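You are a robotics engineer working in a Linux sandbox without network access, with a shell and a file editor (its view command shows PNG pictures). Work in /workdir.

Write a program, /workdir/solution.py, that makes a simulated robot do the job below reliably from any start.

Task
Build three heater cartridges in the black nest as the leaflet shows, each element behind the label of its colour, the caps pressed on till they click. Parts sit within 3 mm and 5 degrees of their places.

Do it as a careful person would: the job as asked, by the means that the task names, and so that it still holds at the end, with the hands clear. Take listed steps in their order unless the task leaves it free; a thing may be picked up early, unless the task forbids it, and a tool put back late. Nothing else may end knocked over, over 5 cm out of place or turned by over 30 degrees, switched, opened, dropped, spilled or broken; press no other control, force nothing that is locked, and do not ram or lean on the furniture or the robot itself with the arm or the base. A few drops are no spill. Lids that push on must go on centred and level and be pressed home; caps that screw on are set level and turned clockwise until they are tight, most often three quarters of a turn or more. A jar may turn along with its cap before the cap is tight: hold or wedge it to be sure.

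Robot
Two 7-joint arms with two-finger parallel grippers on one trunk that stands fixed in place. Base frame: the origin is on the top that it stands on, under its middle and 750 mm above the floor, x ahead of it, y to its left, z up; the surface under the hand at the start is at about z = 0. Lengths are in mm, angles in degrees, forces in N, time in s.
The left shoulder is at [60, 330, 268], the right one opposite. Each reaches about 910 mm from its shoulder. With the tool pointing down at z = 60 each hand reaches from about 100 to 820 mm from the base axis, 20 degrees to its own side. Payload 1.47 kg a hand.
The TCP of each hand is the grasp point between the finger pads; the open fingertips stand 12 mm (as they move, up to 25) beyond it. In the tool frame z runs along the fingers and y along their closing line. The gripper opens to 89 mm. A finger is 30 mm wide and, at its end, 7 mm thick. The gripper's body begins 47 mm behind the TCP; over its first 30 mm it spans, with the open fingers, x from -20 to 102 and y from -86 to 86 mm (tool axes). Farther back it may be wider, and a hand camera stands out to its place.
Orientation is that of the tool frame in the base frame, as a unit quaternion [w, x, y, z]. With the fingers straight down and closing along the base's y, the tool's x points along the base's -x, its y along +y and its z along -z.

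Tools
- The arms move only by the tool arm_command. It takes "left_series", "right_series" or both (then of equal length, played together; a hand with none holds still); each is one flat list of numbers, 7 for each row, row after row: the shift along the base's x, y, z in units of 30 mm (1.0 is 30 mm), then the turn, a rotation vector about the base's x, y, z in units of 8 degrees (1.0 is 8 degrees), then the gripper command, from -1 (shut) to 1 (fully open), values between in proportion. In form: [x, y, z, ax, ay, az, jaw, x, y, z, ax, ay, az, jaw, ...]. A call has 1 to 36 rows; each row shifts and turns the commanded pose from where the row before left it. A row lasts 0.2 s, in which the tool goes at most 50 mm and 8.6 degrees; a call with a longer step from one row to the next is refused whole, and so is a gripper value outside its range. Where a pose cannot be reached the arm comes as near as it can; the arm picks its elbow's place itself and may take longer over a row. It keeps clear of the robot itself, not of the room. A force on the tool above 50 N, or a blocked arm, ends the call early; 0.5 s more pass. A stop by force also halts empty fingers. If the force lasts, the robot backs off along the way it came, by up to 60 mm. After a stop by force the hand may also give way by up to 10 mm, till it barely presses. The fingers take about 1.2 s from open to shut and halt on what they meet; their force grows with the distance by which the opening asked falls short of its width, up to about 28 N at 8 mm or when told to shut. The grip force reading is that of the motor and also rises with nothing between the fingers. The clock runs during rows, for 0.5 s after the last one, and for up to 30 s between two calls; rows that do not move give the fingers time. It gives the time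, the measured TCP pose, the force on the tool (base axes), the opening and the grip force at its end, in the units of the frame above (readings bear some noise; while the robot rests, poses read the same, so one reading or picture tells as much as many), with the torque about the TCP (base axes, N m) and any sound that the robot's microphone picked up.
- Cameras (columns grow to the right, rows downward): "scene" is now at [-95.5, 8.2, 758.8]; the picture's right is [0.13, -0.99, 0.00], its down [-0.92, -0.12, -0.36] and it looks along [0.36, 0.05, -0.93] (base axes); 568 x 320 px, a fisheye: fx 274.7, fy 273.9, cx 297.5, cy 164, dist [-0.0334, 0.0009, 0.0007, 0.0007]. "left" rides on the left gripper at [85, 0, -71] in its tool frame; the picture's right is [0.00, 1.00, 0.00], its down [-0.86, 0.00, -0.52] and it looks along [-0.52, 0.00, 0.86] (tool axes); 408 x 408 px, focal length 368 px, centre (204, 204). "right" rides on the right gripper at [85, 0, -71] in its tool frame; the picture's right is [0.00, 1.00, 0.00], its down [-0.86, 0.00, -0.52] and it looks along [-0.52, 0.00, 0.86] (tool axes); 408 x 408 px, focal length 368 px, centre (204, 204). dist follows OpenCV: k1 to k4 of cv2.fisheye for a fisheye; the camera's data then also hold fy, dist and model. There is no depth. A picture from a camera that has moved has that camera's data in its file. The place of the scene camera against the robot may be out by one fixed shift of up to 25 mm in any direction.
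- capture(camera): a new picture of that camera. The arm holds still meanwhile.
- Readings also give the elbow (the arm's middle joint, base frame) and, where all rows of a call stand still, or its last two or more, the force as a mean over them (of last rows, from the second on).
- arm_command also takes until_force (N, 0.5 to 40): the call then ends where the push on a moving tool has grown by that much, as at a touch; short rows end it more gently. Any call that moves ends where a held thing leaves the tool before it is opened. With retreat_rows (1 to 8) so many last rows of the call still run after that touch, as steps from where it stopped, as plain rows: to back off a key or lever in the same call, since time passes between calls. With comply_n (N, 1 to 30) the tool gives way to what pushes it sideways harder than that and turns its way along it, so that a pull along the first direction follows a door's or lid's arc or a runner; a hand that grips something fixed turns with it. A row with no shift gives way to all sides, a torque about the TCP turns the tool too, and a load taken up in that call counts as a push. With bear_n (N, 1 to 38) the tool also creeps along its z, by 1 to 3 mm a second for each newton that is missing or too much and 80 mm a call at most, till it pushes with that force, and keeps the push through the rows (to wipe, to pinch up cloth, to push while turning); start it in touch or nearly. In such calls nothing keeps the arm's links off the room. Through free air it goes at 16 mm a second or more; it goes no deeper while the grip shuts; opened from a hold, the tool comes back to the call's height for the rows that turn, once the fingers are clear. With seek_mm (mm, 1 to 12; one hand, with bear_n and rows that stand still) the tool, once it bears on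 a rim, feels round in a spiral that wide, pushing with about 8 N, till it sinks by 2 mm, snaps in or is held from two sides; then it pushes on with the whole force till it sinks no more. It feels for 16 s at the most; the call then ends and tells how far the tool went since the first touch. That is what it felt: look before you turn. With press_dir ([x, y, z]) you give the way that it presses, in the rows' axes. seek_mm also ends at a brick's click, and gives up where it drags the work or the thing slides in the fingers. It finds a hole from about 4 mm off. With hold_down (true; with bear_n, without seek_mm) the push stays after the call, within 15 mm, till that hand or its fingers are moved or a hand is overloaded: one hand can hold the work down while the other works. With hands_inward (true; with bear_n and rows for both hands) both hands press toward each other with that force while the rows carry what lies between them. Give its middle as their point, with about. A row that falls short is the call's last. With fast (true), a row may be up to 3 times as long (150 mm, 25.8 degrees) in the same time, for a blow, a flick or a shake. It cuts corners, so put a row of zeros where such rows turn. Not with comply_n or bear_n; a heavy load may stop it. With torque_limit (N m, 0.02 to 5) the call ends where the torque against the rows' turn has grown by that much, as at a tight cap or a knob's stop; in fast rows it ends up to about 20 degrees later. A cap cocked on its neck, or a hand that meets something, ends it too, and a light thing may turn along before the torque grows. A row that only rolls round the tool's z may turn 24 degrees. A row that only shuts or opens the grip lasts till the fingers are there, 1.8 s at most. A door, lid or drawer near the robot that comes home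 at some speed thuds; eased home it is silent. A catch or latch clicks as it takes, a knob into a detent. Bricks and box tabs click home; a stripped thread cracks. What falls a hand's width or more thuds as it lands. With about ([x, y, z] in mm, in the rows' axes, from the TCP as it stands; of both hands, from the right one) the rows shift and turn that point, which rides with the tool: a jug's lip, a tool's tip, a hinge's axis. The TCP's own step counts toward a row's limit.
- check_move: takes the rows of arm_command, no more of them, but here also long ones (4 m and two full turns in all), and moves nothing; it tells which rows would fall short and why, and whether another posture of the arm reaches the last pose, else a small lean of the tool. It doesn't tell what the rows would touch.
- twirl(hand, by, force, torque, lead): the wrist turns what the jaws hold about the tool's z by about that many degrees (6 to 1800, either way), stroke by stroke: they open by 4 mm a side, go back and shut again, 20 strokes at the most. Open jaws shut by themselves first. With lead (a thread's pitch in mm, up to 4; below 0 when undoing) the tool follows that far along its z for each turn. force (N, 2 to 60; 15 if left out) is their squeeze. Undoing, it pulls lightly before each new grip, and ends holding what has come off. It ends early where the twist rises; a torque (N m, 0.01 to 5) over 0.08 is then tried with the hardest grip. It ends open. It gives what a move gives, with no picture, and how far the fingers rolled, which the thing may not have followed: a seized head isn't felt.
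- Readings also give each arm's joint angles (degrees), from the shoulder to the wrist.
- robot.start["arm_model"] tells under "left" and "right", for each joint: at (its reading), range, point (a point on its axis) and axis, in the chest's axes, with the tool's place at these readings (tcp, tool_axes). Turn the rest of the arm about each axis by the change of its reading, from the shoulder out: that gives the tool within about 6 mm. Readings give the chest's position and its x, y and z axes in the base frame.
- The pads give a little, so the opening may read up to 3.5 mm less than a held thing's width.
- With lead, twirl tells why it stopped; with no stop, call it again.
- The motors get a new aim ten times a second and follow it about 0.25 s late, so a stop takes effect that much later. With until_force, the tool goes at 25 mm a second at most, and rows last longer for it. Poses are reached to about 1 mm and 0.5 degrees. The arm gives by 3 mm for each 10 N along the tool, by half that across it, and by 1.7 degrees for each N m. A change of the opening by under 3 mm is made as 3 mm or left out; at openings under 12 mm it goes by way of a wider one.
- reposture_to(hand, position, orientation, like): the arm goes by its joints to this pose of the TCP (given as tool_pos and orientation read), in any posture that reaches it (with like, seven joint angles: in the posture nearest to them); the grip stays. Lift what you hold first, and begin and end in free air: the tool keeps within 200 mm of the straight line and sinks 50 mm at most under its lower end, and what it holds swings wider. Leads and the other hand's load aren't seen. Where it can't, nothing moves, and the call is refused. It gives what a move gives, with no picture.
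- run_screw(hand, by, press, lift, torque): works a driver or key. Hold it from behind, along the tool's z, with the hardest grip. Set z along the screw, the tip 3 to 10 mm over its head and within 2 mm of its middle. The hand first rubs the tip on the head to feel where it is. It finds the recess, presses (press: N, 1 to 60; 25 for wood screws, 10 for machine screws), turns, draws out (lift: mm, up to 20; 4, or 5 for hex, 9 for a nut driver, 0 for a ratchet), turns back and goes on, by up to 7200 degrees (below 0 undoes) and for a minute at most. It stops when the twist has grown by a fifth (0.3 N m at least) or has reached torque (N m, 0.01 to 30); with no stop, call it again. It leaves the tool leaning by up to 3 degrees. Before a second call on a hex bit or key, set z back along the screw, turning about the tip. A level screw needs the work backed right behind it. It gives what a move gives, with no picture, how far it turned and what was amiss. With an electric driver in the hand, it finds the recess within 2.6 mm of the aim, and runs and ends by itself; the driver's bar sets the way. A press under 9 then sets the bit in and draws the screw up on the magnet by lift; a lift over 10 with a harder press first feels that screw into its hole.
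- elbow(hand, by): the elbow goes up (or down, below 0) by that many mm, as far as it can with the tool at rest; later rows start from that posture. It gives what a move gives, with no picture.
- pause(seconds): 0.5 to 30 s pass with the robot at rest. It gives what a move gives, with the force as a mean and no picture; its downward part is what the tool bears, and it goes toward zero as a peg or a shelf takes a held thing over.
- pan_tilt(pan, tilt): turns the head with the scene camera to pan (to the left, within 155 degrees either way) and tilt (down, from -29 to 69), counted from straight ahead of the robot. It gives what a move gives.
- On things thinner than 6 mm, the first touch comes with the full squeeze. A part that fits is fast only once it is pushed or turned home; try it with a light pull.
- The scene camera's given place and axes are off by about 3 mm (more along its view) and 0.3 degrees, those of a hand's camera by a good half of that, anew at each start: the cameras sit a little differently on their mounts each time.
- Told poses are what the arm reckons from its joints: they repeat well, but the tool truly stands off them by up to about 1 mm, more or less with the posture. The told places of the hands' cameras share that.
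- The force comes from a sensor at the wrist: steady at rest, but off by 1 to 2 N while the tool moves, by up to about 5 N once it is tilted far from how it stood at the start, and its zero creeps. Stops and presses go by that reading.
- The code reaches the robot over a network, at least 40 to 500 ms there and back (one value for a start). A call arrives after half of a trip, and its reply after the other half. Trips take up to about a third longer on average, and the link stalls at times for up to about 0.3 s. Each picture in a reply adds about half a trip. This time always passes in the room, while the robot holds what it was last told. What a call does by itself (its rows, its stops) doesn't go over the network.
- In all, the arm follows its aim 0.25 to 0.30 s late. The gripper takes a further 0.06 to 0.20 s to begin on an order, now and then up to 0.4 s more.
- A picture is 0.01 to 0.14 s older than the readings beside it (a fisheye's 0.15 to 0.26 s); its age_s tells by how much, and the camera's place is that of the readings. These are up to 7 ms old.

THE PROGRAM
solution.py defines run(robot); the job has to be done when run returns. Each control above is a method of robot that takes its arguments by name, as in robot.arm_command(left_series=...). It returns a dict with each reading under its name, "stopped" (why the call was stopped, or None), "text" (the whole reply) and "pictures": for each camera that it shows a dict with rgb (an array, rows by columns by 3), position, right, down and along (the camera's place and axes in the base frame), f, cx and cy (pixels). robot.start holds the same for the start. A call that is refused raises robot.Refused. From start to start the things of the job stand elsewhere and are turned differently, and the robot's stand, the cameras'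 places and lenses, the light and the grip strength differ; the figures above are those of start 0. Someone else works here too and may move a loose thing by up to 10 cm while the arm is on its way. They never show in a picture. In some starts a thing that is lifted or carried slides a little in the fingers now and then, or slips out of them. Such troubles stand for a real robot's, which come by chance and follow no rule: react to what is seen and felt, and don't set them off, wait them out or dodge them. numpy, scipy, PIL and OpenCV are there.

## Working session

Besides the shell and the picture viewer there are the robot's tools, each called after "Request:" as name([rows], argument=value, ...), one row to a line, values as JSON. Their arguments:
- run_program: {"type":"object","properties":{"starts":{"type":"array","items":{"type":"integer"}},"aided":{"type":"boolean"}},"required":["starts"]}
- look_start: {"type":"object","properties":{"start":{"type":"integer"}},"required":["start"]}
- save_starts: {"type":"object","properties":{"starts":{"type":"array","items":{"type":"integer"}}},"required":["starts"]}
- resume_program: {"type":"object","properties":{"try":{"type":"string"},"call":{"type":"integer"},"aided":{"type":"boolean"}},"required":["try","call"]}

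Start 0 reads:
t: 0.0
left_tool_pos: [374.4, 113.5, 315.2]
left_orientation: [0.0, 0.001, 1.0, 0.0]
left_force: [0.0, 0.0, 0.0]
left_moment: [0.0, 0.0, 0.0]
left_opening: 88.7
left_grip_force: 0.1
left_joint angles: [60.9, -20.6, -22.0, 121.5, -7.8, 77.9, -138.3]
left_elbow: [49.0, 390.0, 559.0]
right_tool_pos: [384.4, -257.7, 309.9]
right_orientation: [0.003, -0.002, 1.0, 0.0]
right_force: [0.0, 0.0, 0.0]
right_moment: [0.0, 0.0, 0.0]
right_opening: 88.7
right_grip_force: 0.1
right_joint angles: [73.2, -44.2, -42.5, 128.8, -28.3, 87.0, -138.8]
right_elbow: [43.0, -509.2, 505.0]
chest position: [0.1, 0.1, 268.0]
chest axes: [[1.0, -0.0002, 0.0], [0.0002, 1.0, 0.0], [0.0, 0.0, 1.0]]
head pan, tilt: [7.2, 68.8]
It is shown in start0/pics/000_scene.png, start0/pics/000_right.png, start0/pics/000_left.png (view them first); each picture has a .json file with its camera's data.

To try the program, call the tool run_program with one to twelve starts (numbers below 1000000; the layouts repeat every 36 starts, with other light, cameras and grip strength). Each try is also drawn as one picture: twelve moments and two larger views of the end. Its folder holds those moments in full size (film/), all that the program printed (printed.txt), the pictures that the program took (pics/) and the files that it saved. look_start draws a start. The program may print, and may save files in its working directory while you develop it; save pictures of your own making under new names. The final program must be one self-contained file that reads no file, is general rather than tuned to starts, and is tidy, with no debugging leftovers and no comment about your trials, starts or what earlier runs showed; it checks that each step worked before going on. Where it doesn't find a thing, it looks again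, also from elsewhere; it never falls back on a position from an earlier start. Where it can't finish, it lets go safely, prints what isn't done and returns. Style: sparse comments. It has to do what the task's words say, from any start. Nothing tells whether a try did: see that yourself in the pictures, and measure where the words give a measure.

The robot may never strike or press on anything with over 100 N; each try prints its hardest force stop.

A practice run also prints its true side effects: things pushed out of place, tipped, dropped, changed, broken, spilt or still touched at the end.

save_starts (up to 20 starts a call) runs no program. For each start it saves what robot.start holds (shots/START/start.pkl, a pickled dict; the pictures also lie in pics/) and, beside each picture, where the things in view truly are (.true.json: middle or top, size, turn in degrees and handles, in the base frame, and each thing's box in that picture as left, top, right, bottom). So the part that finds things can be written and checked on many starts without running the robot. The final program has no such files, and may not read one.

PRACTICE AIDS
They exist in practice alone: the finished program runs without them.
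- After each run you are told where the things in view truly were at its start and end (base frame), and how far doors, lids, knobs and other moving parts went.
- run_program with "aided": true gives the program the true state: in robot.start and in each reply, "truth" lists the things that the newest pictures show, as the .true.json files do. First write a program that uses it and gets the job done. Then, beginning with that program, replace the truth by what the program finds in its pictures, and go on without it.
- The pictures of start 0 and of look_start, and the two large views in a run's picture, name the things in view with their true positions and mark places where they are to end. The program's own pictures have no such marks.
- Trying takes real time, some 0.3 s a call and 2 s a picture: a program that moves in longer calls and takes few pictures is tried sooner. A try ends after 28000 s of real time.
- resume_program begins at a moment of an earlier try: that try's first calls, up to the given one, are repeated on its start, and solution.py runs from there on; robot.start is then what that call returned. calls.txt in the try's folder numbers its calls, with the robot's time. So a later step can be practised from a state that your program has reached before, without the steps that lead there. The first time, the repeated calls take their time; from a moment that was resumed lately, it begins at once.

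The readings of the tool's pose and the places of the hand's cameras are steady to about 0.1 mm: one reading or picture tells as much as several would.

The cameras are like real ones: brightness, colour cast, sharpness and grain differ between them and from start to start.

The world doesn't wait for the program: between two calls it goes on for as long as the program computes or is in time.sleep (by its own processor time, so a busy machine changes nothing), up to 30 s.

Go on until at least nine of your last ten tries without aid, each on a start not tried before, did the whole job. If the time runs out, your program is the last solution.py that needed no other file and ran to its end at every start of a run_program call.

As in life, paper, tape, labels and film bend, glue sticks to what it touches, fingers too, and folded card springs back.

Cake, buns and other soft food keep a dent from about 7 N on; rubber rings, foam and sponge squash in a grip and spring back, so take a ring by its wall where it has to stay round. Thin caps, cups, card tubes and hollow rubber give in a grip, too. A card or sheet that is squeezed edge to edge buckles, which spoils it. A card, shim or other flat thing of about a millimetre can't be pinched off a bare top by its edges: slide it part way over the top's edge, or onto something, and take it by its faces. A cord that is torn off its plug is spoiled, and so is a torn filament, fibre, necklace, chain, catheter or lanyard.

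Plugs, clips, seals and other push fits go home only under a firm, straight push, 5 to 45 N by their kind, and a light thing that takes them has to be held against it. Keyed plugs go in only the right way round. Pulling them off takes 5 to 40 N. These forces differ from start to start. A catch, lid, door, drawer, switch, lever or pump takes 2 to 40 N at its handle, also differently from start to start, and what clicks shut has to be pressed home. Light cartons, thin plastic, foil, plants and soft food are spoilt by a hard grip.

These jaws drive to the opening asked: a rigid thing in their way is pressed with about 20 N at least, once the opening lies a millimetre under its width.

```bash
cd /workdir; ls -laR . | head -50; for f in start0/pics/*.json; do echo $f; cat $f; echo; done; nproc; python3 -c "import cv2, scipy, numpy; print(cv2.__version__, scipy.__version__, numpy.__version__)"
```

```text
.:
total 16
drwxr-xr-x  4 agent agent 4096 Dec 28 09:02 .
drwxr-xr-x 22 root  root  4096 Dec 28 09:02 ..
drwxr-xr-x  2 agent agent 4096 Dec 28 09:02 pics
drwxr-xr-x  3 agent agent 4096 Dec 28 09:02 start0

./pics:
total 8
drwxr-xr-x 2 agent agent 4096 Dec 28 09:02 .
drwxr-xr-x 4 agent agent 4096 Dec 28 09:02 ..

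./start0:
total 12
drwxr-xr-x 3 agent agent 4096 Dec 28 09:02 .
drwxr-xr-x 4 agent agent 4096 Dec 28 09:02 ..
drwxr-xr-x 2 agent agent 4096 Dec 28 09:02 pics

./start0/pics:
total 660
drwxr-xr-x 2 agent agent   4096 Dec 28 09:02 .
drwxr-xr-x 3 agent agent   4096 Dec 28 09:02 ..
-rw-r--r-- 1 agent agent    194 Jan  1  1970 000_left.json
-rw-r--r-- 1 agent agent 213897 Jan  1  1970 000_left.png
-rw-r--r-- 1 agent agent    194 Jan  1  1970 000_right.json
-rw-r--r-- 1 agent agent 195051 Jan  1  1970 000_right.png
-rw-r--r-- 1 agent agent    267 Jan  1  1970 000_scene.json
-rw-r--r-- 1 agent agent 239243 Jan  1  1970 000_scene.png
start0/pics/000_left.json
{"position": [289.6, 113.9, 384.9], "right": [0.0021, 1.0, -0.0003], "down": [0.8563, -0.0016, 0.5164], "along": [0.5163, -0.0014, -0.8563], "f": 368.5, "cx": 204.0, "cy": 204.0, "age_s": 0.024}
start0/pics/000_right.json
{"position": [300.3, -258.3, 380.5], "right": [-0.0031, 1.0, -0.0004], "down": [0.8536, 0.0029, 0.5209], "along": [0.5209, 0.0013, -0.8536], "f": 368.5, "cx": 204.0, "cy": 204.0, "age_s": 0.026}
start0/pics/000_scene.json
{"position": [-95.5, 8.2, 758.8], "right": [0.1259, -0.992, 0.0], "down": [-0.9246, -0.1173, -0.3624], "along": [0.3595, 0.0456, -0.932], "f": 274.7, "cx": 297.5, "cy": 164.0, "fy": 273.9, "dist": [-0.0334, 0.0009, 0.0007, 0.0007], "model": "fisheye", "age_s": 0.239}
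2
4.12.0 1.16.1 2.3.5
```

View /workdir/start0/pics/000_scene.png

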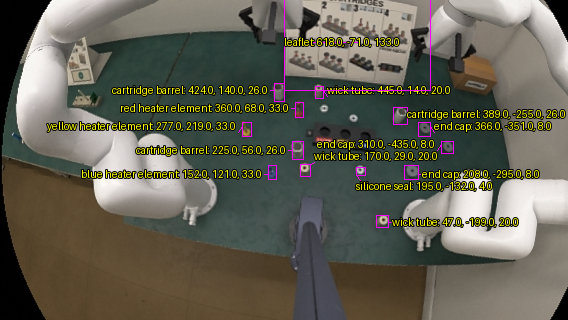

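View /workdir/start0/pics/000_right.png

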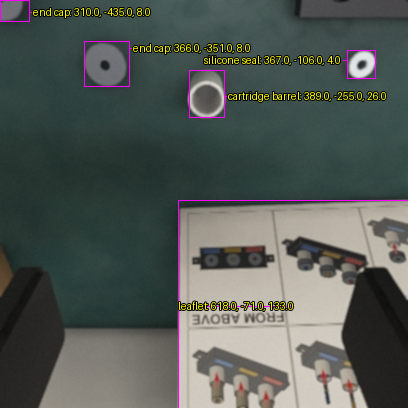

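View /workdir/start0/pics/000_left.png

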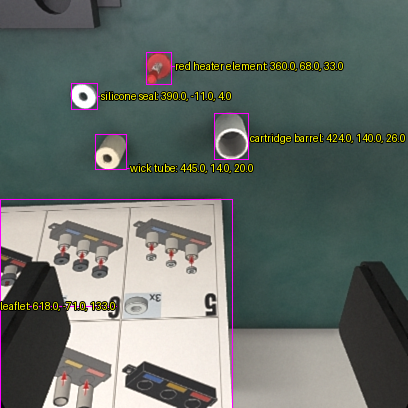

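Request:
save_starts(starts=[0,1,2,3,4,5,6,7,8,9,10,11,12,13,14,15,16,17])

```text
shots/0: start.pkl, pics/000_scene.true.json, pics/000_right.true.json, pics/000_left.true.json
shots/1: start.pkl, pics/000_scene.true.json, pics/000_right.true.json, pics/000_left.true.json
shots/2: start.pkl, pics/000_scene.true.json, pics/000_right.true.json, pics/000_left.true.json
shots/3: start.pkl, pics/000_scene.true.json, pics/000_right.true.json, pics/000_left.true.json
shots/4: start.pkl, pics/000_scene.true.json, pics/000_right.true.json, pics/000_left.true.json
shots/5: start.pkl, pics/000_scene.true.json, pics/000_right.true.json, pics/000_left.true.json
shots/6: start.pkl, pics/000_scene.true.json, pics/000_right.true.json, pics/000_left.true.json
shots/7: start.pkl, pics/000_scene.true.json, pics/000_right.true.json, pics/000_left.true.json
shots/8: start.pkl, pics/000_scene.true.json, pics/000_right.true.json, pics/000_left.true.json
shots/9: start.pkl, pics/000_scene.true.json, pics/000_right.true.json, pics/000_left.true.json
shots/10: start.pkl, pics/000_scene.true.json, pics/000_right.true.json, pics/000_left.true.json
shots/11: start.pkl, pics/000_scene.true.json, pics/000_right.true.json, pics/000_left.true.json
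shots/12: start.pkl, pics/000_scene.true.json, pics/000_right.true.json, pics/000_left.true.json
shots/13: start.pkl, pics/000_scene.true.json, pics/000_right.true.json, pics/000_left.true.json
shots/14: start.pkl, pics/000_scene.true.json, pics/000_right.true.json, pics/000_left.true.json
shots/15: start.pkl, pics/000_scene.true.json, pics/000_right.true.json, pics/000_left.true.json
shots/16: start.pkl, pics/000_scene.true.json, pics/000_right.true.json, pics/000_left.true.json
shots/17: start.pkl, pics/000_scene.true.json, pics/000_right.true.json, pics/000_left.true.json
```

Request:
look_start(start=1)

```text
t: 0.0
left_tool_pos: [462.7, -10.8, 244.2]
left_orientation: [0.0, 0.001, 1.0, 0.0]
left_force: [0.0, 0.0, 0.0]
left_moment: [0.0, 0.0, 0.0]
left_opening: 88.8
left_grip_force: 0.1
left_joint angles: [32.6, 10.5, 8.4, 101.4, -1.7, 68.2, -138.6]
left_elbow: [143.9, 267.0, 546.8]
right_tool_pos: [397.3, -502.9, 277.4]
right_orientation: [-0.001, 0.0, 1.0, 0.0]
right_force: [0.0, 0.0, 0.0]
right_moment: [0.0, 0.0, 0.0]
right_opening: 88.8
right_grip_force: 0.0
right_joint angles: [-62.9, -22.5, 30.7, 127.6, 11.8, 72.4, 142.2]
right_elbow: [52.1, -254.9, 556.0]
chest position: [-0.1, 0.0, 268.0]
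chest axes: [[1.0, -0.0002, 0.0], [0.0002, 1.0, 0.0], [0.0, 0.0, 1.0]]
head pan, tilt: [-16.4, 65.8]
pictures: runs/002_start1/pics/000_scene.png, runs/002_start1/pics/000_right.png, runs/002_start1/pics/000_left.png
```

Request:
save_starts(starts=[18,19,20,21,22,23,24,25,26,27,28,29,30,31,32,33,34,35])

```text
shots/18: start.pkl, pics/000_scene.true.json, pics/000_right.true.json, pics/000_left.true.json
shots/19: start.pkl, pics/000_scene.true.json, pics/000_right.true.json, pics/000_left.true.json
shots/20: start.pkl, pics/000_scene.true.json, pics/000_right.true.json, pics/000_left.true.json
shots/21: start.pkl, pics/000_scene.true.json, pics/000_right.true.json, pics/000_left.true.json
shots/22: start.pkl, pics/000_scene.true.json, pics/000_right.true.json, pics/000_left.true.json
shots/23: start.pkl, pics/000_scene.true.json, pics/000_right.true.json, pics/000_left.true.json
shots/24: start.pkl, pics/000_scene.true.json, pics/000_right.true.json, pics/000_left.true.json
shots/25: start.pkl, pics/000_scene.true.json, pics/000_right.true.json, pics/000_left.true.json
shots/26: start.pkl, pics/000_scene.true.json, pics/000_right.true.json, pics/000_left.true.json
shots/27: start.pkl, pics/000_scene.true.json, pics/000_right.true.json, pics/000_left.true.json
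shots/28: start.pkl, pics/000_scene.true.json, pics/000_right.true.json, pics/000_left.true.json
shots/29: start.pkl, pics/000_scene.true.json, pics/000_right.true.json, pics/000_left.true.json
shots/30: start.pkl, pics/000_scene.true.json, pics/000_right.true.json, pics/000_left.true.json
shots/31: start.pkl, pics/000_scene.true.json, pics/000_right.true.json, pics/000_left.true.json
shots/32: start.pkl, pics/000_scene.true.json, pics/000_right.true.json, pics/000_left.true.json
shots/33: start.pkl, pics/000_scene.true.json, pics/000_right.true.json, pics/000_left.true.json
shots/34: start.pkl, pics/000_scene.true.json, pics/000_right.true.json, pics/000_left.true.json
shots/35: start.pkl, pics/000_scene.true.json, pics/000_right.true.json, pics/000_left.true.json
```

```bash
cd /workdir; ls shots/0 shots/0/pics; cat shots/0/pics/000_scene.true.json; echo; python3 -c "
import pickle
d=pickle.load(open('shots/0/start.pkl','rb'))
for k,v in d.items():
    if k=='pictures':
        for c,p in v.items(): print(c,{a:(b if a!='rgb' else (b.shape,b.dtype)) for a,b in p.items()})
    else: print(k,repr(v))
"
```

```text
shots/0:
pics
start.pkl

shots/0/pics:
000_left.json
000_left.png
000_left.true.json
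000_right.json
000_right.png
000_right.true.json
000_scene.json
000_scene.png
000_scene.true.json
{"time_s": 0.0, "things": [{"name": "cartridge barrel", "centre": [225.0, 56.0, 26.0], "size": [32.0, 32.0, 52.0], "yaw": -167.0, "tilt": 0, "foot_top_z": [0.0, 52.0], "box": [292, 141, 303, 159]}, {"name": "red heater element", "centre": [360.0, 68.0, 33.0], "size": [24.0, 24.0, 66.0], "yaw": -92.0, "tilt": 0, "foot_top_z": [0.0, 66.0], "box": [295, 102, 303, 117]}, {"name": "wick tube", "centre": [170.0, 29.0, 20.0], "size": [25.0, 25.0, 40.0], "yaw": 40.0, "tilt": 0, "foot_top_z": [0.0, 40.0], "box": [300, 164, 310, 176]}, {"name": "silicone seal", "centre": [195.0, -132.0, 4.0], "size": [25.0, 25.0, 8.0], "yaw": 59.0, "tilt": 0, "foot_top_z": [0.0, 8.0], "box": [356, 167, 365, 175]}, {"name": "cartridge barrel", "centre": [424.0, 140.0, 26.0], "size": [32.0, 32.0, 52.0], "yaw": 142.0, "tilt": 0, "foot_top_z": [0.0, 52.0], "box": [274, 83, 284, 101]}, {"name": "yellow heater element", "centre": [277.0, 219.0, 33.0], "size": [24.0, 24.0, 66.0], "yaw": -115.0, "tilt": 0, "foot_top_z": [0.0, 66.0], "box": [242, 122, 251, 136]}, {"name": "wick tube", "centre": [445.0, 14.0, 20.0], "size": [25.0, 25.0, 40.0], "yaw": -176.0, "tilt": 0, "foot_top_z": [0.0, 40.0], "box": [315, 86, 323, 98]}, {"name": "silicone seal", "centre": [390.0, -11.0, 4.0], "size": [25.0, 25.0, 8.0], "yaw": 133.0, "tilt": 0, "foot_top_z": [0.0, 8.0]}, {"name": "cartridge barrel", "centre": [389.0, -255.0, 26.0], "size": [32.0, 32.0, 52.0], "yaw": -82.0, "tilt": 0, "foot_top_z": [0.0, 52.0], "box": [393, 107, 407, 124]}, {"name": "blue heater element", "centre": [152.0, 121.0, 33.0], "size": [24.0, 24.0, 66.0], "yaw": 10.0, "tilt": 0, "foot_top_z": [0.0, 66.0], "box": [268, 165, 276, 179]}, {"name": "wick tube",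 "centre": [47.0, -199.0, 20.0], "size": [25.0, 25.0, 40.0], "yaw": 178.0, "tilt": 0, "foot_top_z": [0.0, 40.0], "box": [376, 215, 388, 227]}, {"name": "silicone seal", "centre": [367.0, -106.0, 4.0], "size": [25.0, 25.0, 8.0], "yaw": -11.0, "tilt": 0, "foot_top_z": [0.0, 8.0]}, {"name": "end cap", "centre": [208.0, -295.0, 8.0], "size": [39.0, 39.0, 16.0], "yaw": -76.0, "tilt": 0, "foot_top_z": [0.0, 16.0], "box": [404, 165, 418, 179]}, {"name": "end cap", "centre": [310.0, -435.0, 8.0], "size": [39.0, 39.0, 16.0], "yaw": -69.0, "tilt": 0, "foot_top_z": [0.0, 16.0], "box": [441, 141, 453, 153]}, {"name": "end cap", "centre": [366.0, -351.0, 8.0], "size": [39.0, 39.0, 16.0], "yaw": -162.0, "tilt": 0, "foot_top_z": [0.0, 16.0], "box": [418, 122, 430, 136]}, {"name": "leaflet", "centre": [618.0, -71.0, 133.0], "size": [420.0, 193.0, 265.0], "yaw": -87.0, "tilt": 0, "foot_top_z": [0.0, 265.0], "box": [284, -9, 430, 90]}]}
stopped None
text 't: 0.0\nleft_tool_pos: [374.4, 113.5, 315.2]\nleft_orientation: [0.0, 0.001, 1.0, 0.0]\nleft_force: [0.0, 0.0, 0.0]\nleft_moment: [0.0, 0.0, 0.0]\nleft_opening: 88.7\nleft_grip_force: 0.1\nleft_joint angles: [60.9, -20.6, -22.0, 121.5, -7.8, 77.9, -138.3]\nleft_elbow: [49.0, 390.0, 559.0]\nright_tool_pos: [384.4, -257.7, 309.9]\nright_orientation: [0.003, -0.002, 1.0, 0.0]\nright_force: [0.0, 0.0, 0.0]\nright_moment: [0.0, 0.0, 0.0]\nright_opening: 88.7\nright_grip_force: 0.1\nright_joint angles: [73.2, -44.2, -42.5, 128.8, -28.3, 87.0, -138.8]\nright_elbow: [43.0, -509.2, 505.0]\nchest position: [0.1, 0.1, 268.0]\nchest axes: [[1.0, -0.0002, 0.0], [0.0002, 1.0, 0.0], [0.0, 0.0, 1.0]]\nhead pan, tilt: [7.2, 68.8]'
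t 0.0
left_tool_pos [374.4, 113.5, 315.2]
left_orientation [0.0, 0.001, 1.0, 0.0]
left_force [0.0, 0.0, 0.0]
left_moment [0.0, 0.0, 0.0]
left_opening 88.7
left_grip_force 0.1
left_joint angles [60.9, -20.6, -22.0, 121.5, -7.8, 77.9, -138.3]
left_elbow [49.0, 390.0, 559.0]
right_tool_pos [384.4, -257.7, 309.9]
right_orientation [0.003, -0.002, 1.0, 0.0]
right_force [0.0, 0.0, 0.0]
right_moment [0.0, 0.0, 0.0]
right_opening 88.7
right_grip_force 0.1
right_joint angles [73.2, -44.2, -42.5, 128.8, -28.3, 87.0, -138.8]
right_elbow [43.0, -509.2, 505.0]
chest position [0.1, 0.1, 268.0]
chest axes [[1.0, -0.0002, 0.0], [0.0002, 1.0, 0.0], [0.0, 0.0, 1.0]]
head pan, tilt [7.2, 68.8]
scene {'position': array([-95.5,   8.2, 758.8]), 'right': array([ 0.1259, -0.992 ,  0.    ]), 'down': array([-0.9246, -0.1173, -0.3624]), 'along': array([ 0.3595,  0.0456, -0.932 ]), 'f': 274.7, 'cx': 297.5, 'cy': 164.0, 'fy': 273.9, 'dist': array([-0.0334,  0.0009,  0.0007,  0.0007]), 'model': 'fisheye', 'age_s': 0.239, 'rgb': ((320, 568, 3), dtype('uint8'))}
right {'position': array([ 300.3, -258.3,  380.5]), 'right': array([-3.1e-03,  1.0e+00, -4.0e-04]), 'down': array([0.8536, 0.0029, 0.5209]), 'along': array([ 0.5209,  0.0013, -0.8536]), 'f': 368.5, 'cx': 204.0, 'cy': 204.0, 'age_s': 0.026, 'rgb': ((408, 408, 3), dtype('uint8'))}
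left {'position': array([289.6, 113.9, 384.9]), 'right': array([ 2.1e-03,  1.0e+00, -3.0e-04]), 'down': array([ 0.8563, -0.0016,  0.5164]), 'along': array([ 0.5163, -0.0014, -0.8563]), 'f': 368.5, 'cx': 204.0, 'cy': 204.0, 'age_s': 0.024, 'rgb': ((408, 408, 3), dtype('uint8'))}
arm_model {'left': {'at': [60.87, -20.6, -22.03, 121.53, -7.76, 77.85, -138.28], 'range': [[-175.0, 175.0], [-116.0, 118.0], [-175.0, 175.0], [-3.0, 181.0], [-175.0, 175.0], [-95.0, 178.0], [-175.0, 175.0]], 'point': [[60.0, 330.0, 0.0], [60.0, 330.0, 0.0], [9.8, 420.1, 274.3], [49.2, 389.9, 291.4], [317.9, 163.8, 294.0], [317.9, 163.8, 294.0], [374.5, 113.3, 197.0]], 'axis': [[0.0, 0.0, -1.0], [0.8735, 0.4868, 0.0], [0.1713, -0.3074, -0.936], [0.6388, 0.758, -0.132], [-0.7289, 0.6512, 0.2115], [0.6662, 0.7458, 0.0], [0.0008, -0.0008, 1.0]], 'slides': [False, False, False, False, False, False, False], 'tcp': [374.4, 113.4, 47.2], 'tool_axes': [[-1.0, 0.0011, 0.0008], [0.0011, 1.0, 0.0008], [-0.0008, 0.0008, -1.0]]}, 'right': {'at': [73.22, -44.19, -42.51, 128.82, -28.28, 86.95, -138.84], 'range': [[-175.0, 175.0], [-116.0, 118.0], [-175.0, 175.0], [-3.0, 181.0], [-175.0, 175.0], [-95.0, 178.0], [-175.0, 175.0]], 'point': [[60.0, -330.0, 0.0], [60.0, -330.0, 0.0], [1.0, -525.5, 210.1], [43.0, -509.2, 237.1], [326.3, -308.2, 288.5], [326.3, -308.2, 288.5], [383.7, -257.8, 191.9]], 'axis': [[0.0, 0.0, 1.0], [-0.9574, 0.2887, 0.0], [-0.2012, -0.6674, 0.717], [-0.5659, 0.6767, 0.471], [0.7491, 0.6606, -0.0491], [-0.6615, 0.7499, -0.0025], [0.0047, 0.0008, -1.0]], 'slides': [False, False, False, False, False, False, False], 'tcp': [384.4, -257.7, 42.1], 'tool_axes': [[-1.0, -0.0044, -0.0047], [-0.0044, 1.0, 0.0008], [0.0047, 0.0008, -1.0]]}}
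```

View /workdir/runs/002_start1/pics/000_scene.png

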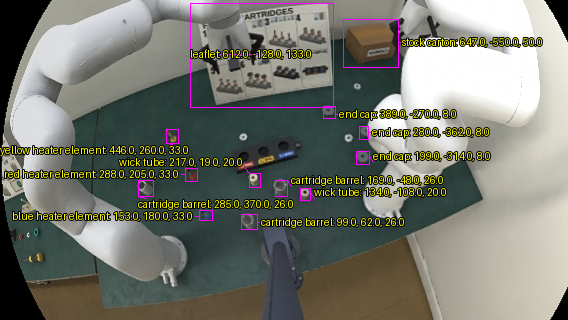

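```bash
cd /workdir; mkdir -p v; cat > up.py <<'E'
import sys,cv2,numpy as np
def up(files,out,s=2,cols=2):
    ims=[cv2.resize(cv2.imread(f),None,fx=s,fy=s,interpolation=cv2.INTER_CUBIC) for f in files]
    h=max(i.shape[0] for i in ims);w=max(i.shape[1] for i in ims)
    rows=(len(ims)+cols-1)//cols
    o=np.zeros((rows*h,min(cols,len(ims))*w,3),np.uint8)
    for k,i in enumerate(ims):
        r,c=divmod(k,cols);o[r*h:r*h+i.shape[0],c*w:c*w+i.shape[1]]=i
    cv2.imwrite(out,o)
if __name__=='__main__':
    up(sys.argv[4:],sys.argv[1],float(sys.argv[2]),int(sys.argv[3]))
E
python3 up.py v/a.png 3 1 shots/0/pics/000_scene.png
python3 up.py v/b.png 1.5 3 shots/{1,2,3,4,5,6}/pics/000_scene.png
python3 - <<'E'
import json,glob,collections
for s in range(36):
    T={}
    for c in ['scene','left','right']:
        for t in json.load(open(f'shots/{s}/pics/000_{c}.true.json'))['things']:
            T[(t['name'],tuple(t['centre']))]=t
    d=collections.defaultdict(list)
    for (n,c),t in T.items(): d[n].append((int(c[0]),int(c[1]))+((t['tilt'],) if t.get('tilt') else ()))
    print(s,'; '.join(f"{n.replace(' heater element','').replace('cartridge ','').replace('silicone ','')}:{str(v).replace(' ','')}" for n,v in sorted(d.items())))
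sz=collections.defaultdict(set)
for f in glob.glob('shots/*/pics/*.true.json'):
    for t in json.load(open(f))['things']: sz[t['name']].add(tuple(t['size']))
print(sz)
E
```

```text
0 blue:[(152,121)]; barrel:[(225,56),(424,140),(389,-255)]; end cap:[(208,-295),(310,-435),(366,-351)]; leaflet:[(618,-71)]; red:[(360,68)]; seal:[(195,-132),(390,-11),(367,-106)]; wick tube:[(170,29),(445,14),(47,-199)]; yellow:[(277,219)]
1 blue:[(153,180)]; barrel:[(169,-48),(99,62),(285,370)]; end cap:[(199,-314),(389,-270),(280,-362)]; leaflet:[(612,-128)]; red:[(288,205)]; seal:[(469,-413)]; stock carton:[(647,-550)]; wick tube:[(134,-108),(217,19)]; yellow:[(446,260)]
2 barrel:[(399,476),(380,200),(149,122)]; end cap:[(99,-105),(347,-98),(345,-226)]; leaflet:[(579,48)]; seal:[(247,-82),(216,97),(429,77)]; wick tube:[(341,-8),(291,-153),(262,282)]; yellow:[(330,271)]
3 blue:[(121,186)]; barrel:[(271,149),(336,154),(199,-67)]; end cap:[(236,-387),(414,-256),(337,-352)]; leaflet:[(615,-78)]; red:[(199,116)]; seal:[(421,-312),(337,-210)]; wick tube:[(426,-457),(450,-59),(179,-264)]; yellow:[(454,134)]
4 blue:[(164,265)]; barrel:[(361,124),(219,139),(446,307)]; end cap:[(114,-202),(188,-225),(303,-335)]; leaflet:[(599,-91)]; red:[(445,190)]; seal:[(430,-70),(416,94)]; wick tube:[(391,33),(280,-393),(425,-192)]; yellow:[(315,292)]
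5 blue:[(182,326)]; barrel:[(237,-69),(396,13),(286,218)]; end cap:[(234,-269),(311,-273),(486,-300)]; red:[(239,152)]; seal:[(223,-10),(440,-404),(424,129)]; stock carton:[(647,-500)]; wick tube:[(286,-202),(337,-369),(86,-146)]; yellow:[(447,226)]
6 blue:[(214,281)]; barrel:[(391,103),(349,255)]; end cap:[(117,-128),(220,-188),(350,-148)]; leaflet:[(619,-55)]; red:[(429,353)]; seal:[(197,40),(409,178),(376,-10)]; wick tube:[(431,8),(150,-54),(449,-62)]; yellow:[(270,321)]
7 blue:[(84,210)]; barrel:[(271,193),(379,182),(192,68)]; end cap:[(264,-224),(399,-229),(298,-310)]; leaflet:[(556,43)]; red:[(302,252)]; seal:[(390,27),(48,-230),(408,-62)]; wick tube:[(205,-24),(392,-156),(248,-142)]; yellow:[(462,312)]
8 blue:[(258,321)]; barrel:[(304,214),(49,190),(180,-1)]; end cap:[(104,-225),(319,-165),(263,-310)]; leaflet:[(626,61)]; red:[(330,261)]; seal:[(411,-29),(448,-364),(100,-143)]; wick tube:[(173,-344),(433,-260),(448,-101)]; yellow:[(370,333)]
9 blue:[(234,286)]; barrel:[(396,459),(421,96),(163,184)]; end cap:[(200,-128),(268,-250),(453,-204)]; leaflet:[(611,238)]; seal:[(399,10),(137,58)]; wick tube:[(368,149),(286,-43),(186,-18)]; yellow:[(445,304)]
10 blue:[(218,316)]; barrel:[(277,240),(430,247),(331,-139)]; end cap:[(95,-177),(226,-234),(342,-313)]; leaflet:[(598,6)]; red:[(349,183)]; seal:[(408,122),(462,-284)]; wick tube:[(434,28),(67,-83),(401,173)]; yellow:[(350,352)]
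11 blue:[(227,165)]; barrel:[(374,253),(292,110),(316,-46)]; end cap:[(58,-223),(312,-246),(190,-404)]; leaflet:[(522,-110)]; red:[(157,180)]; seal:[(202,-265),(-73,-289),(152,-197)]; wick tube:[(259,-283),(303,-154),(366,-173)]; yellow:[(350,113)]
12 blue:[(193,376)]; barrel:[(204,269),(385,190),(444,105)]; end cap:[(232,-162),(187,-70),(369,-190)]; leaflet:[(621,21)]; red:[(377,257)]; seal:[(67,-149),(235,-291)]; stock carton:[(647,-400)]; wick tube:[(395,-3),(443,-184),(181,132)]; yellow:[(395,425)]
13 blue:[(183,217)]; barrel:[(348,151),(184,77),(117,211)]; end cap:[(149,-220),(269,-352),(493,-252)]; leaflet:[(597,42)]; red:[(312,338)]; seal:[(267,-133),(311,-200),(404,-71)]; wick tube:[(96,31),(404,31),(375,-367)]; yellow:[(322,282)]
14 blue:[(171,158)]; barrel:[(95,224),(234,-66),(585,247)]; end cap:[(170,-247),(315,-328),(253,-179)]; leaflet:[(614,-11)]; red:[(210,248)]; seal:[(118,-173),(391,3),(419,-309)]; wick tube:[(332,-119),(150,31),(191,-412)]; yellow:[(270,257)]
15 blue:[(193,312)]; barrel:[(449,411),(206,474),(428,214)]; end cap:[(162,-235),(311,-290),(333,-200)]; leaflet:[(623,132)]; red:[(443,335)]; seal:[(368,74)]; wick tube:[(202,103),(365,-53),(278,239)]; yellow:[(395,316)]
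16 blue:[(159,270)]; barrel:[(275,305),(431,144)]; end cap:[(151,-103),(402,-135),(322,-135)]; leaflet:[(624,110)]; seal:[(72,37),(67,-188)]; wick tube:[(393,11),(597,-215),(206,80)]; yellow:[(415,387)]
17 blue:[(205,269)]; barrel:[(286,154),(172,145),(117,201)]; end cap:[(246,-359),(315,-280),(312,-364)]; leaflet:[(550,-100)]; red:[(407,191)]; seal:[(201,-293),(351,39),(163,15)]; wick tube:[(261,-232),(148,-191),(94,-174)]; yellow:[(328,254)]
18 blue:[(202,63)]; barrel:[(122,209),(374,98),(405,23)]; end cap:[(445,-370)]; leaflet:[(604,-131)]; red:[(236,129)]; seal:[(400,-251),(446,-459),(340,-223)]; stock carton:[(647,-600)]; wick tube:[(294,-358),(197,-320),(449,-194)]; yellow:[(354,181)]
19 blue:[(328,262)]; barrel:[(130,-116),(378,52),(115,139)]; end cap:[(232,-186),(201,-299),(346,-188)]; leaflet:[(547,-101)]; red:[(253,188)]; seal:[(328,20),(393,-91)]; wick tube:[(338,-246),(388,132),(255,-402)]; yellow:[(368,318)]
20 blue:[(328,353)]; barrel:[(373,108),(307,426),(74,123)]; end cap:[(162,-295),(435,-221),(346,-167)]; leaflet:[(587,26)]; red:[(396,209)]; seal:[(157,-33),(199,13),(311,-396)]; wick tube:[(435,-107),(244,82),(185,-225)]; yellow:[(312,168)]
21 blue:[(204,306)]; barrel:[(333,206),(-22,150)]; end cap:[(63,-194),(203,-118),(305,-290)]; leaflet:[(552,80)]; red:[(137,237)]; seal:[(100,54),(118,-65)]; wick tube:[(410,-101),(51,95),(113,-151)]; yellow:[(392,273)]
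22 blue:[(308,197)]; barrel:[(196,267),(105,101),(407,-55)]; end cap:[(403,-287),(465,-370)]; leaflet:[(602,-101)]; red:[(415,73)]; stock carton:[(647,-600)]; wick tube:[(359,-216),(143,-238),(375,-151)]; yellow:[(445,149)]
23 blue:[(313,201)]; barrel:[(433,342),(257,-167),(180,34)]; end cap:[(210,-316),(364,-231),(463,-268)]; leaflet:[(631,67)]; red:[(367,182)]; seal:[(415,-55),(432,-354),(420,79)]; wick tube:[(366,-64),(393,5),(98,-125)]; yellow:[(287,340)]
24 blue:[(199,262)]; barrel:[(174,53),(96,12),(376,347)]; end cap:[(305,-249),(404,-236),(284,-322)]; leaflet:[(575,-25)]; red:[(256,126)]; seal:[(384,-381),(448,-296),(512,-343)]; wick tube:[(205,-168),(405,5),(233,26)]; yellow:[(316,241)]
25 blue:[(123,143)]; barrel:[(341,306),(408,193),(203,249)]; end cap:[(229,-266),(245,-381),(362,-356)]; leaflet:[(565,-8)]; red:[(237,146)]; seal:[(102,-128),(111,-2),(406,-173)]; wick tube:[(31,-215),(344,-42),(277,-202)]; yellow:[(327,173)]
26 blue:[(137,192)]; barrel:[(405,37),(317,76),(209,190)]; end cap:[(219,-305),(287,-392),(305,-279)]; leaflet:[(586,-60)]; red:[(339,135)]; seal:[(219,-405)]; wick tube:[(371,-304),(242,-92),(249,-242)]; yellow:[(393,238)]
27 blue:[(308,351)]; barrel:[(166,-90),(274,272),(342,201)]; end cap:[(250,-159),(444,-120),(312,-316)]; leaflet:[(580,164)]; red:[(170,313)]; seal:[(163,154),(411,60)]; stock carton:[(647,-450)]; wick tube:[(12,-160),(324,-103),(421,173)]; yellow:[(406,263)]
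28 blue:[(239,269)]; barrel:[(109,69),(348,213),(326,-31)]; end cap:[(248,-217),(330,-209),(236,-304)]; leaflet:[(565,-7)]; red:[(173,230)]; seal:[(210,-143),(192,-203),(387,-195)]; stock carton:[(597,-500)]; wick tube:[(109,-253),(374,85)]; yellow:[(221,354)]
29 blue:[(147,226)]; barrel:[(447,131),(184,102)]; end cap:[(197,-260),(276,-285),(244,-127)]; leaflet:[(594,53)]; red:[(237,286)]; seal:[(514,-242),(186,-150),(386,71)]; stock carton:[(647,-450)]; wick tube:[(404,-252),(182,-196),(403,-33)]; yellow:[(422,259)]
30 blue:[(221,212)]; barrel:[(397,-75),(36,202),(359,348)]; end cap:[(228,-225),(202,-389),(399,-370)]; leaflet:[(610,-35)]; red:[(351,129)]; seal:[(325,-275),(258,-320),(376,-146)]; wick tube:[(422,-143),(216,20),(380,20)]; yellow:[(446,168)]
31 blue:[(259,274)]; barrel:[(87,116),(253,470)]; end cap:[(149,-246),(237,-132),(264,-204)]; leaflet:[(579,79)]; seal:[(70,-58),(80,57),(432,110)]; wick tube:[(307,-287),(312,-26),(224,-80)]; yellow:[(313,358)]
32 barrel:[(374,264),(523,333)]; end cap:[(148,-190),(275,-160),(291,-72)]; leaflet:[(613,75)]; red:[(405,339)]; seal:[(469,109),(459,52),(564,-198)]; wick tube:[(348,85),(126,42),(187,10)]; yellow:[(307,359)]
33 blue:[(289,308)]; barrel:[(390,101),(471,198),(242,-16)]; end cap:[(94,-157),(233,-108),(403,-217)]; leaflet:[(621,36)]; red:[(327,380)]; seal:[(427,-55),(139,-280),(421,27)]; wick tube:[(202,239),(343,-247),(214,106)]; yellow:[(347,277)]
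34 blue:[(354,306)]; barrel:[(185,68),(483,343),(347,227)]; end cap:[(326,-244),(214,-295),(379,-338)]; leaflet:[(623,101)]; red:[(296,319)]; seal:[(350,-147),(135,-86),(232,-190)]; wick tube:[(354,36),(426,31),(148,-161)]; yellow:[(261,181)]
35 blue:[(209,310)]; barrel:[(463,388),(292,244),(117,140)]; end cap:[(98,-204),(266,-196),(310,-265)]; leaflet:[(580,104)]; red:[(351,228)]; seal:[(367,71),(384,137)]; wick tube:[(182,-32),(421,-326),(355,-196)]; yellow:[(381,318)]
defaultdict(<class 'set'>, {'cartridge barrel': {(32.0, 32.0, 52.0)}, 'red heater element': {(24.0, 24.0, 66.0)}, 'wick tube': {(25.0, 25.0, 40.0)}, 'yellow heater element': {(24.0, 24.0, 66.0)}, 'silicone seal': {(25.0, 25.0, 8.0)}, 'blue heater element': {(24.0, 24.0, 66.0)}, 'end cap': {(39.0, 39.0, 16.0)}, 'leaflet': {(420.0, 193.0, 265.0)}, 'stock carton': {(170.0, 120.0, 100.0)}})
```

View /workdir/v/a.png

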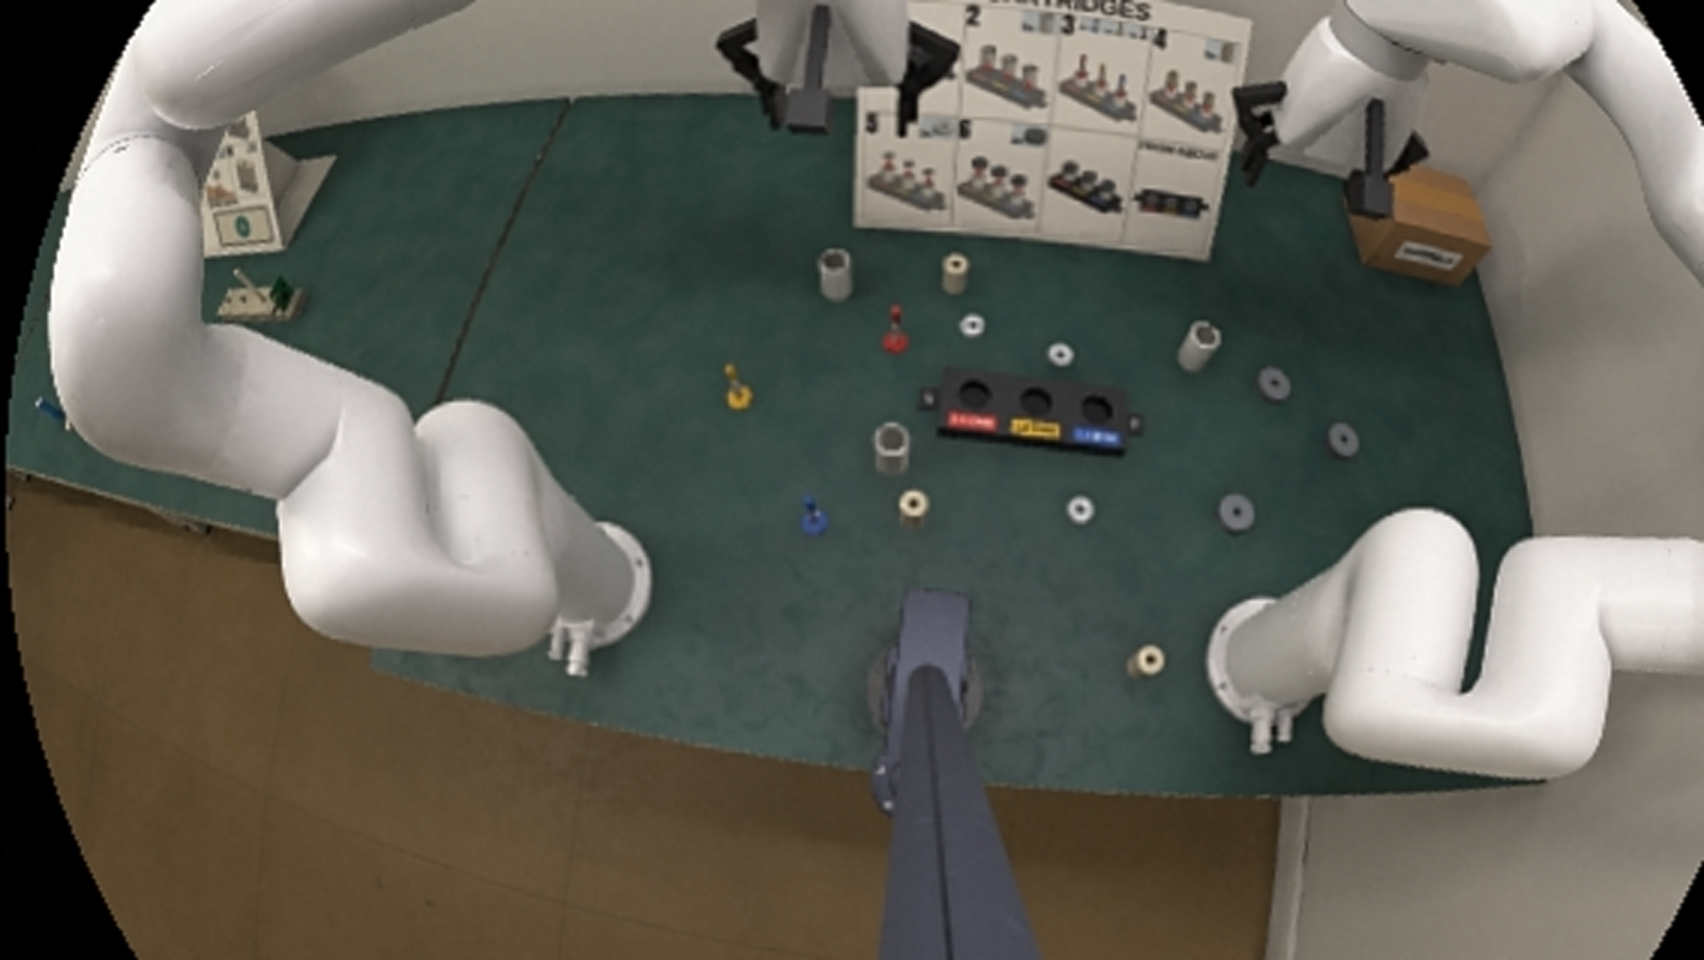

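View /workdir/v/b.png

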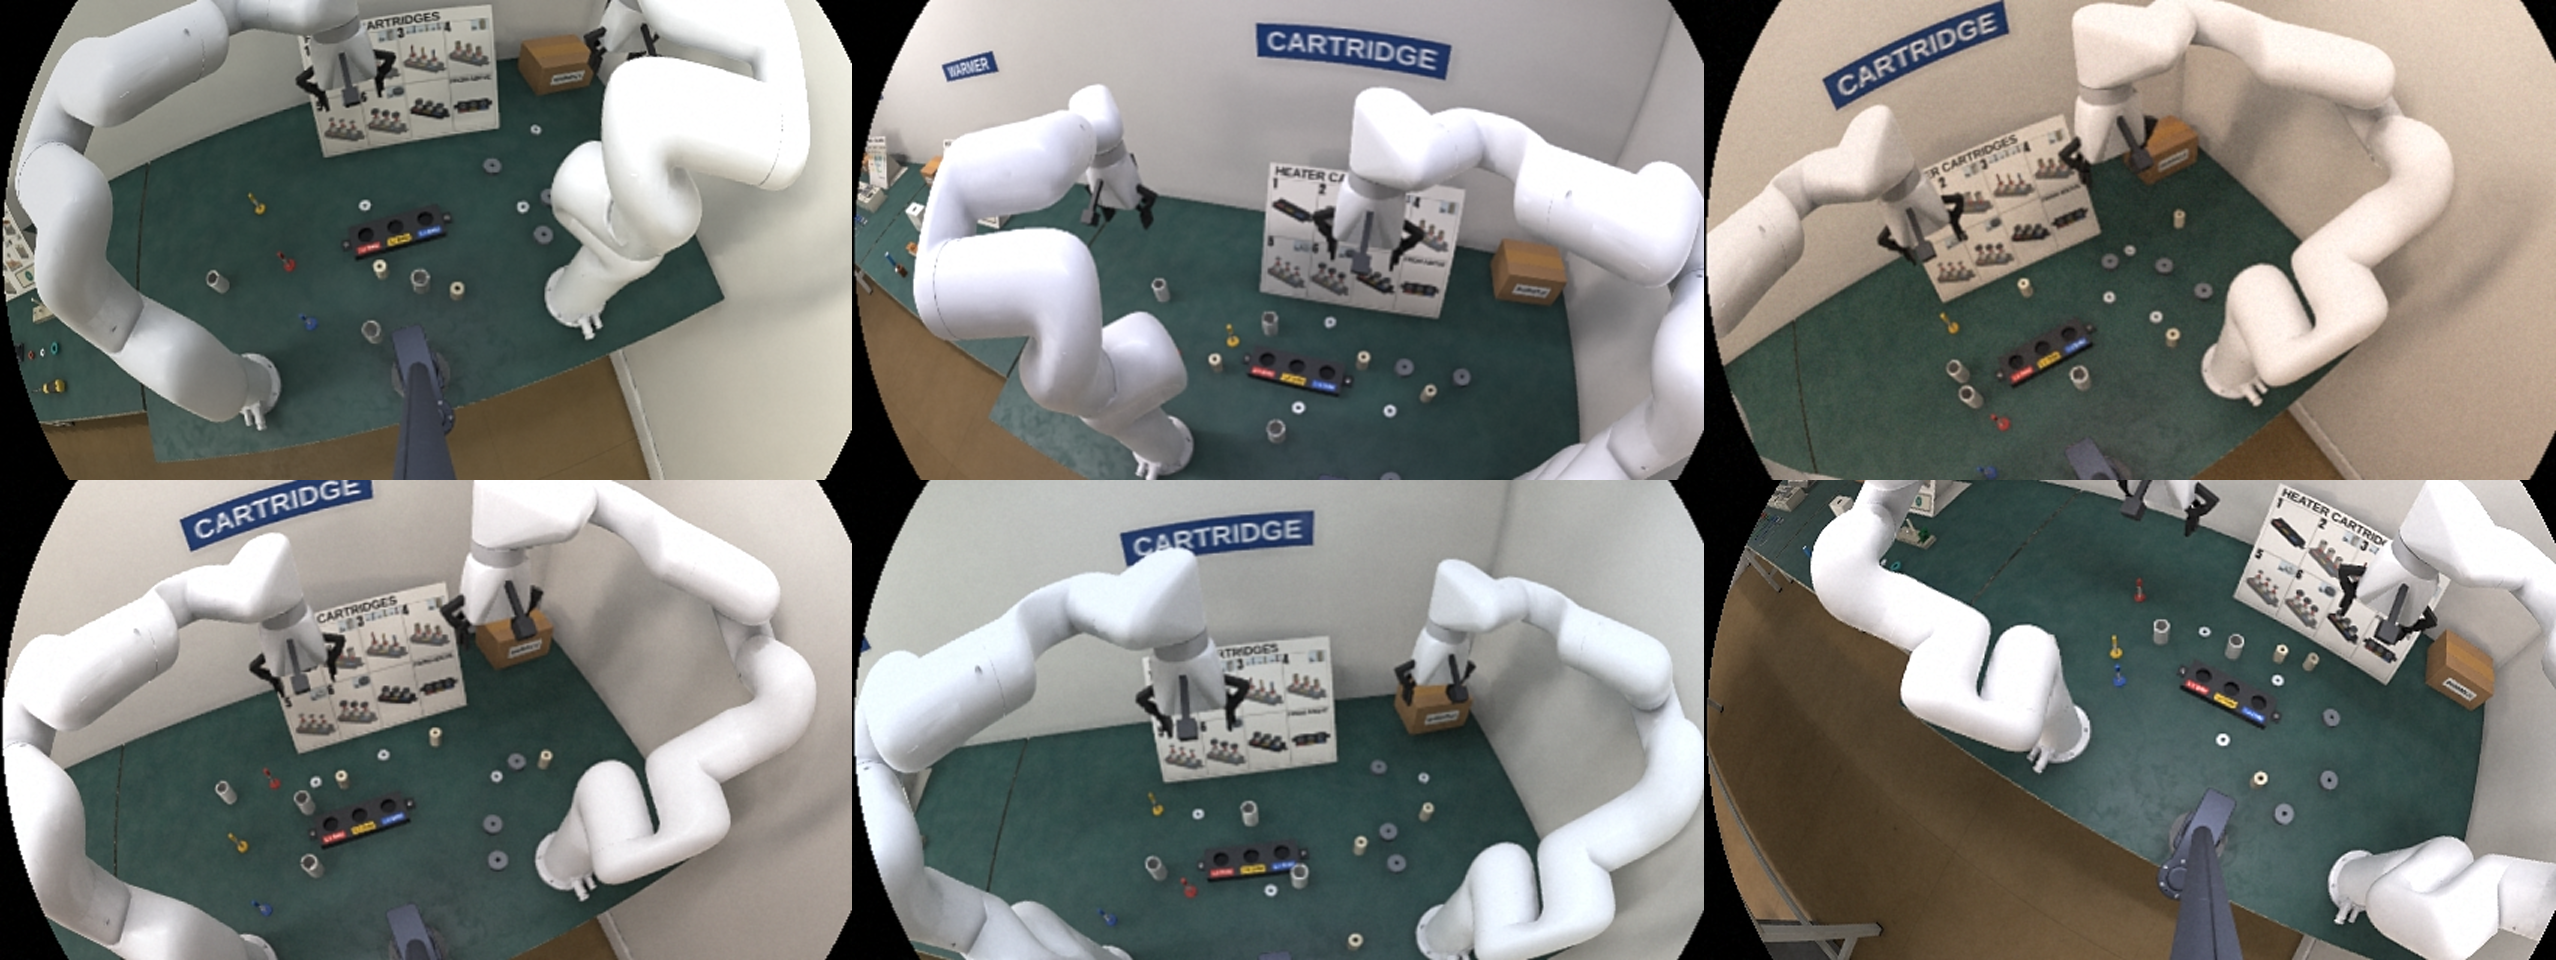

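```bash
cd /workdir; mkdir -p dev; cat > dev/base.py <<'E'
import math, time, pickle
import numpy as np, cv2
from scipy.spatial.transform import Rotation as Rot

def quat_R(q): return Rot.from_quat([q[1],q[2],q[3],q[0]]).as_matrix()
def R_quat(R):
    x,y,z,w=Rot.from_matrix(R).as_quat(); return [float(w),float(x),float(y),float(z)]
DOWN=np.diag([-1.,1,-1])
def Rz(a): return Rot.from_euler('z',a,degrees=True).as_matrix()
def Ry(a): return Rot.from_euler('y',a,degrees=True).as_matrix()
def Rx(a): return Rot.from_euler('x',a,degrees=True).as_matrix()
CAM=np.array([85.,0,-71])
class B:
    def __init__(s,robot):
        s.r=robot; s.last=robot.start; s.jaw={'left':1.,'right':1.}; s.n=0
    def pose(s,h): return np.array(s.last[h+'_tool_pos'],float),quat_R(s.last[h+'_orientation'])
    def move(s,h,p,R=None,jaw=None,step=40,rstep=7,extra=0,**kw):
        p0,R0=s.pose(h)
        if R is None: R=R0
        if jaw is not None: s.jaw[h]=jaw
        d=np.array(p,float)-p0; rv=np.degrees(Rot.from_matrix(R@R0.T).as_rotvec())
        n=max(1,int(math.ceil(max(np.linalg.norm(d)/step,np.linalg.norm(rv)/rstep))))
        rows=[list(d/n/30)+list(rv/n/8)+[s.jaw[h]]]*n+[[0]*6+[s.jaw[h]]]*extra
        while rows:
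            s.last=s.r.arm_command(**{h+'_series':[float(v) for r in rows[:36] for v in r]},**kw); rows=rows[36:]
        q,Q=s.pose(h)
        print('move',h,np.round(p,1),'err',np.round(q-p,2),np.round(np.degrees(Rot.from_matrix(Q@R.T).as_rotvec()),2),'F',s.last[h+'_force'],'open',s.last[h+'_opening'],s.last['stopped'],'t',s.last['t'],'pics',list(s.last.get('pictures',{})))
        return s.last
    def cap(s,c):
        r=s.r.capture(camera=c)
        return r['pictures'][c]
E
cat > dev/e1.py <<'E'
def run(robot):
    b=B(robot)
    print(robot.start.keys())
    print([ (t['name'],t['centre']) for t in robot.start.get('truth',[])] if isinstance(robot.start.get('truth'),list) else robot.start.get('truth'))
    b.move('left',[350,330,330])
    print(b.last['text']); print(b.last.keys())
    R=Ry(-35)@DOWN
    al=R@np.array([-.52,0,.86])
    for z,x in [(175,630),(65,585)]:
      for y in [85,-20,-125,-230]:
        tgt=np.array([x,y,z]); c=tgt-al*215
        b.move('right',c-R@CAM,R)
        r=robot.capture(camera='right')
    print(r['text'],r.keys())
    b.move('right',[380,-250,300],DOWN)
    r=robot.pan_tilt(pan=0,tilt=65); print(r['text'],r['pictures'].keys())
E
cat dev/base.py dev/e1.py > solution.py
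```

```text
(no output)
```

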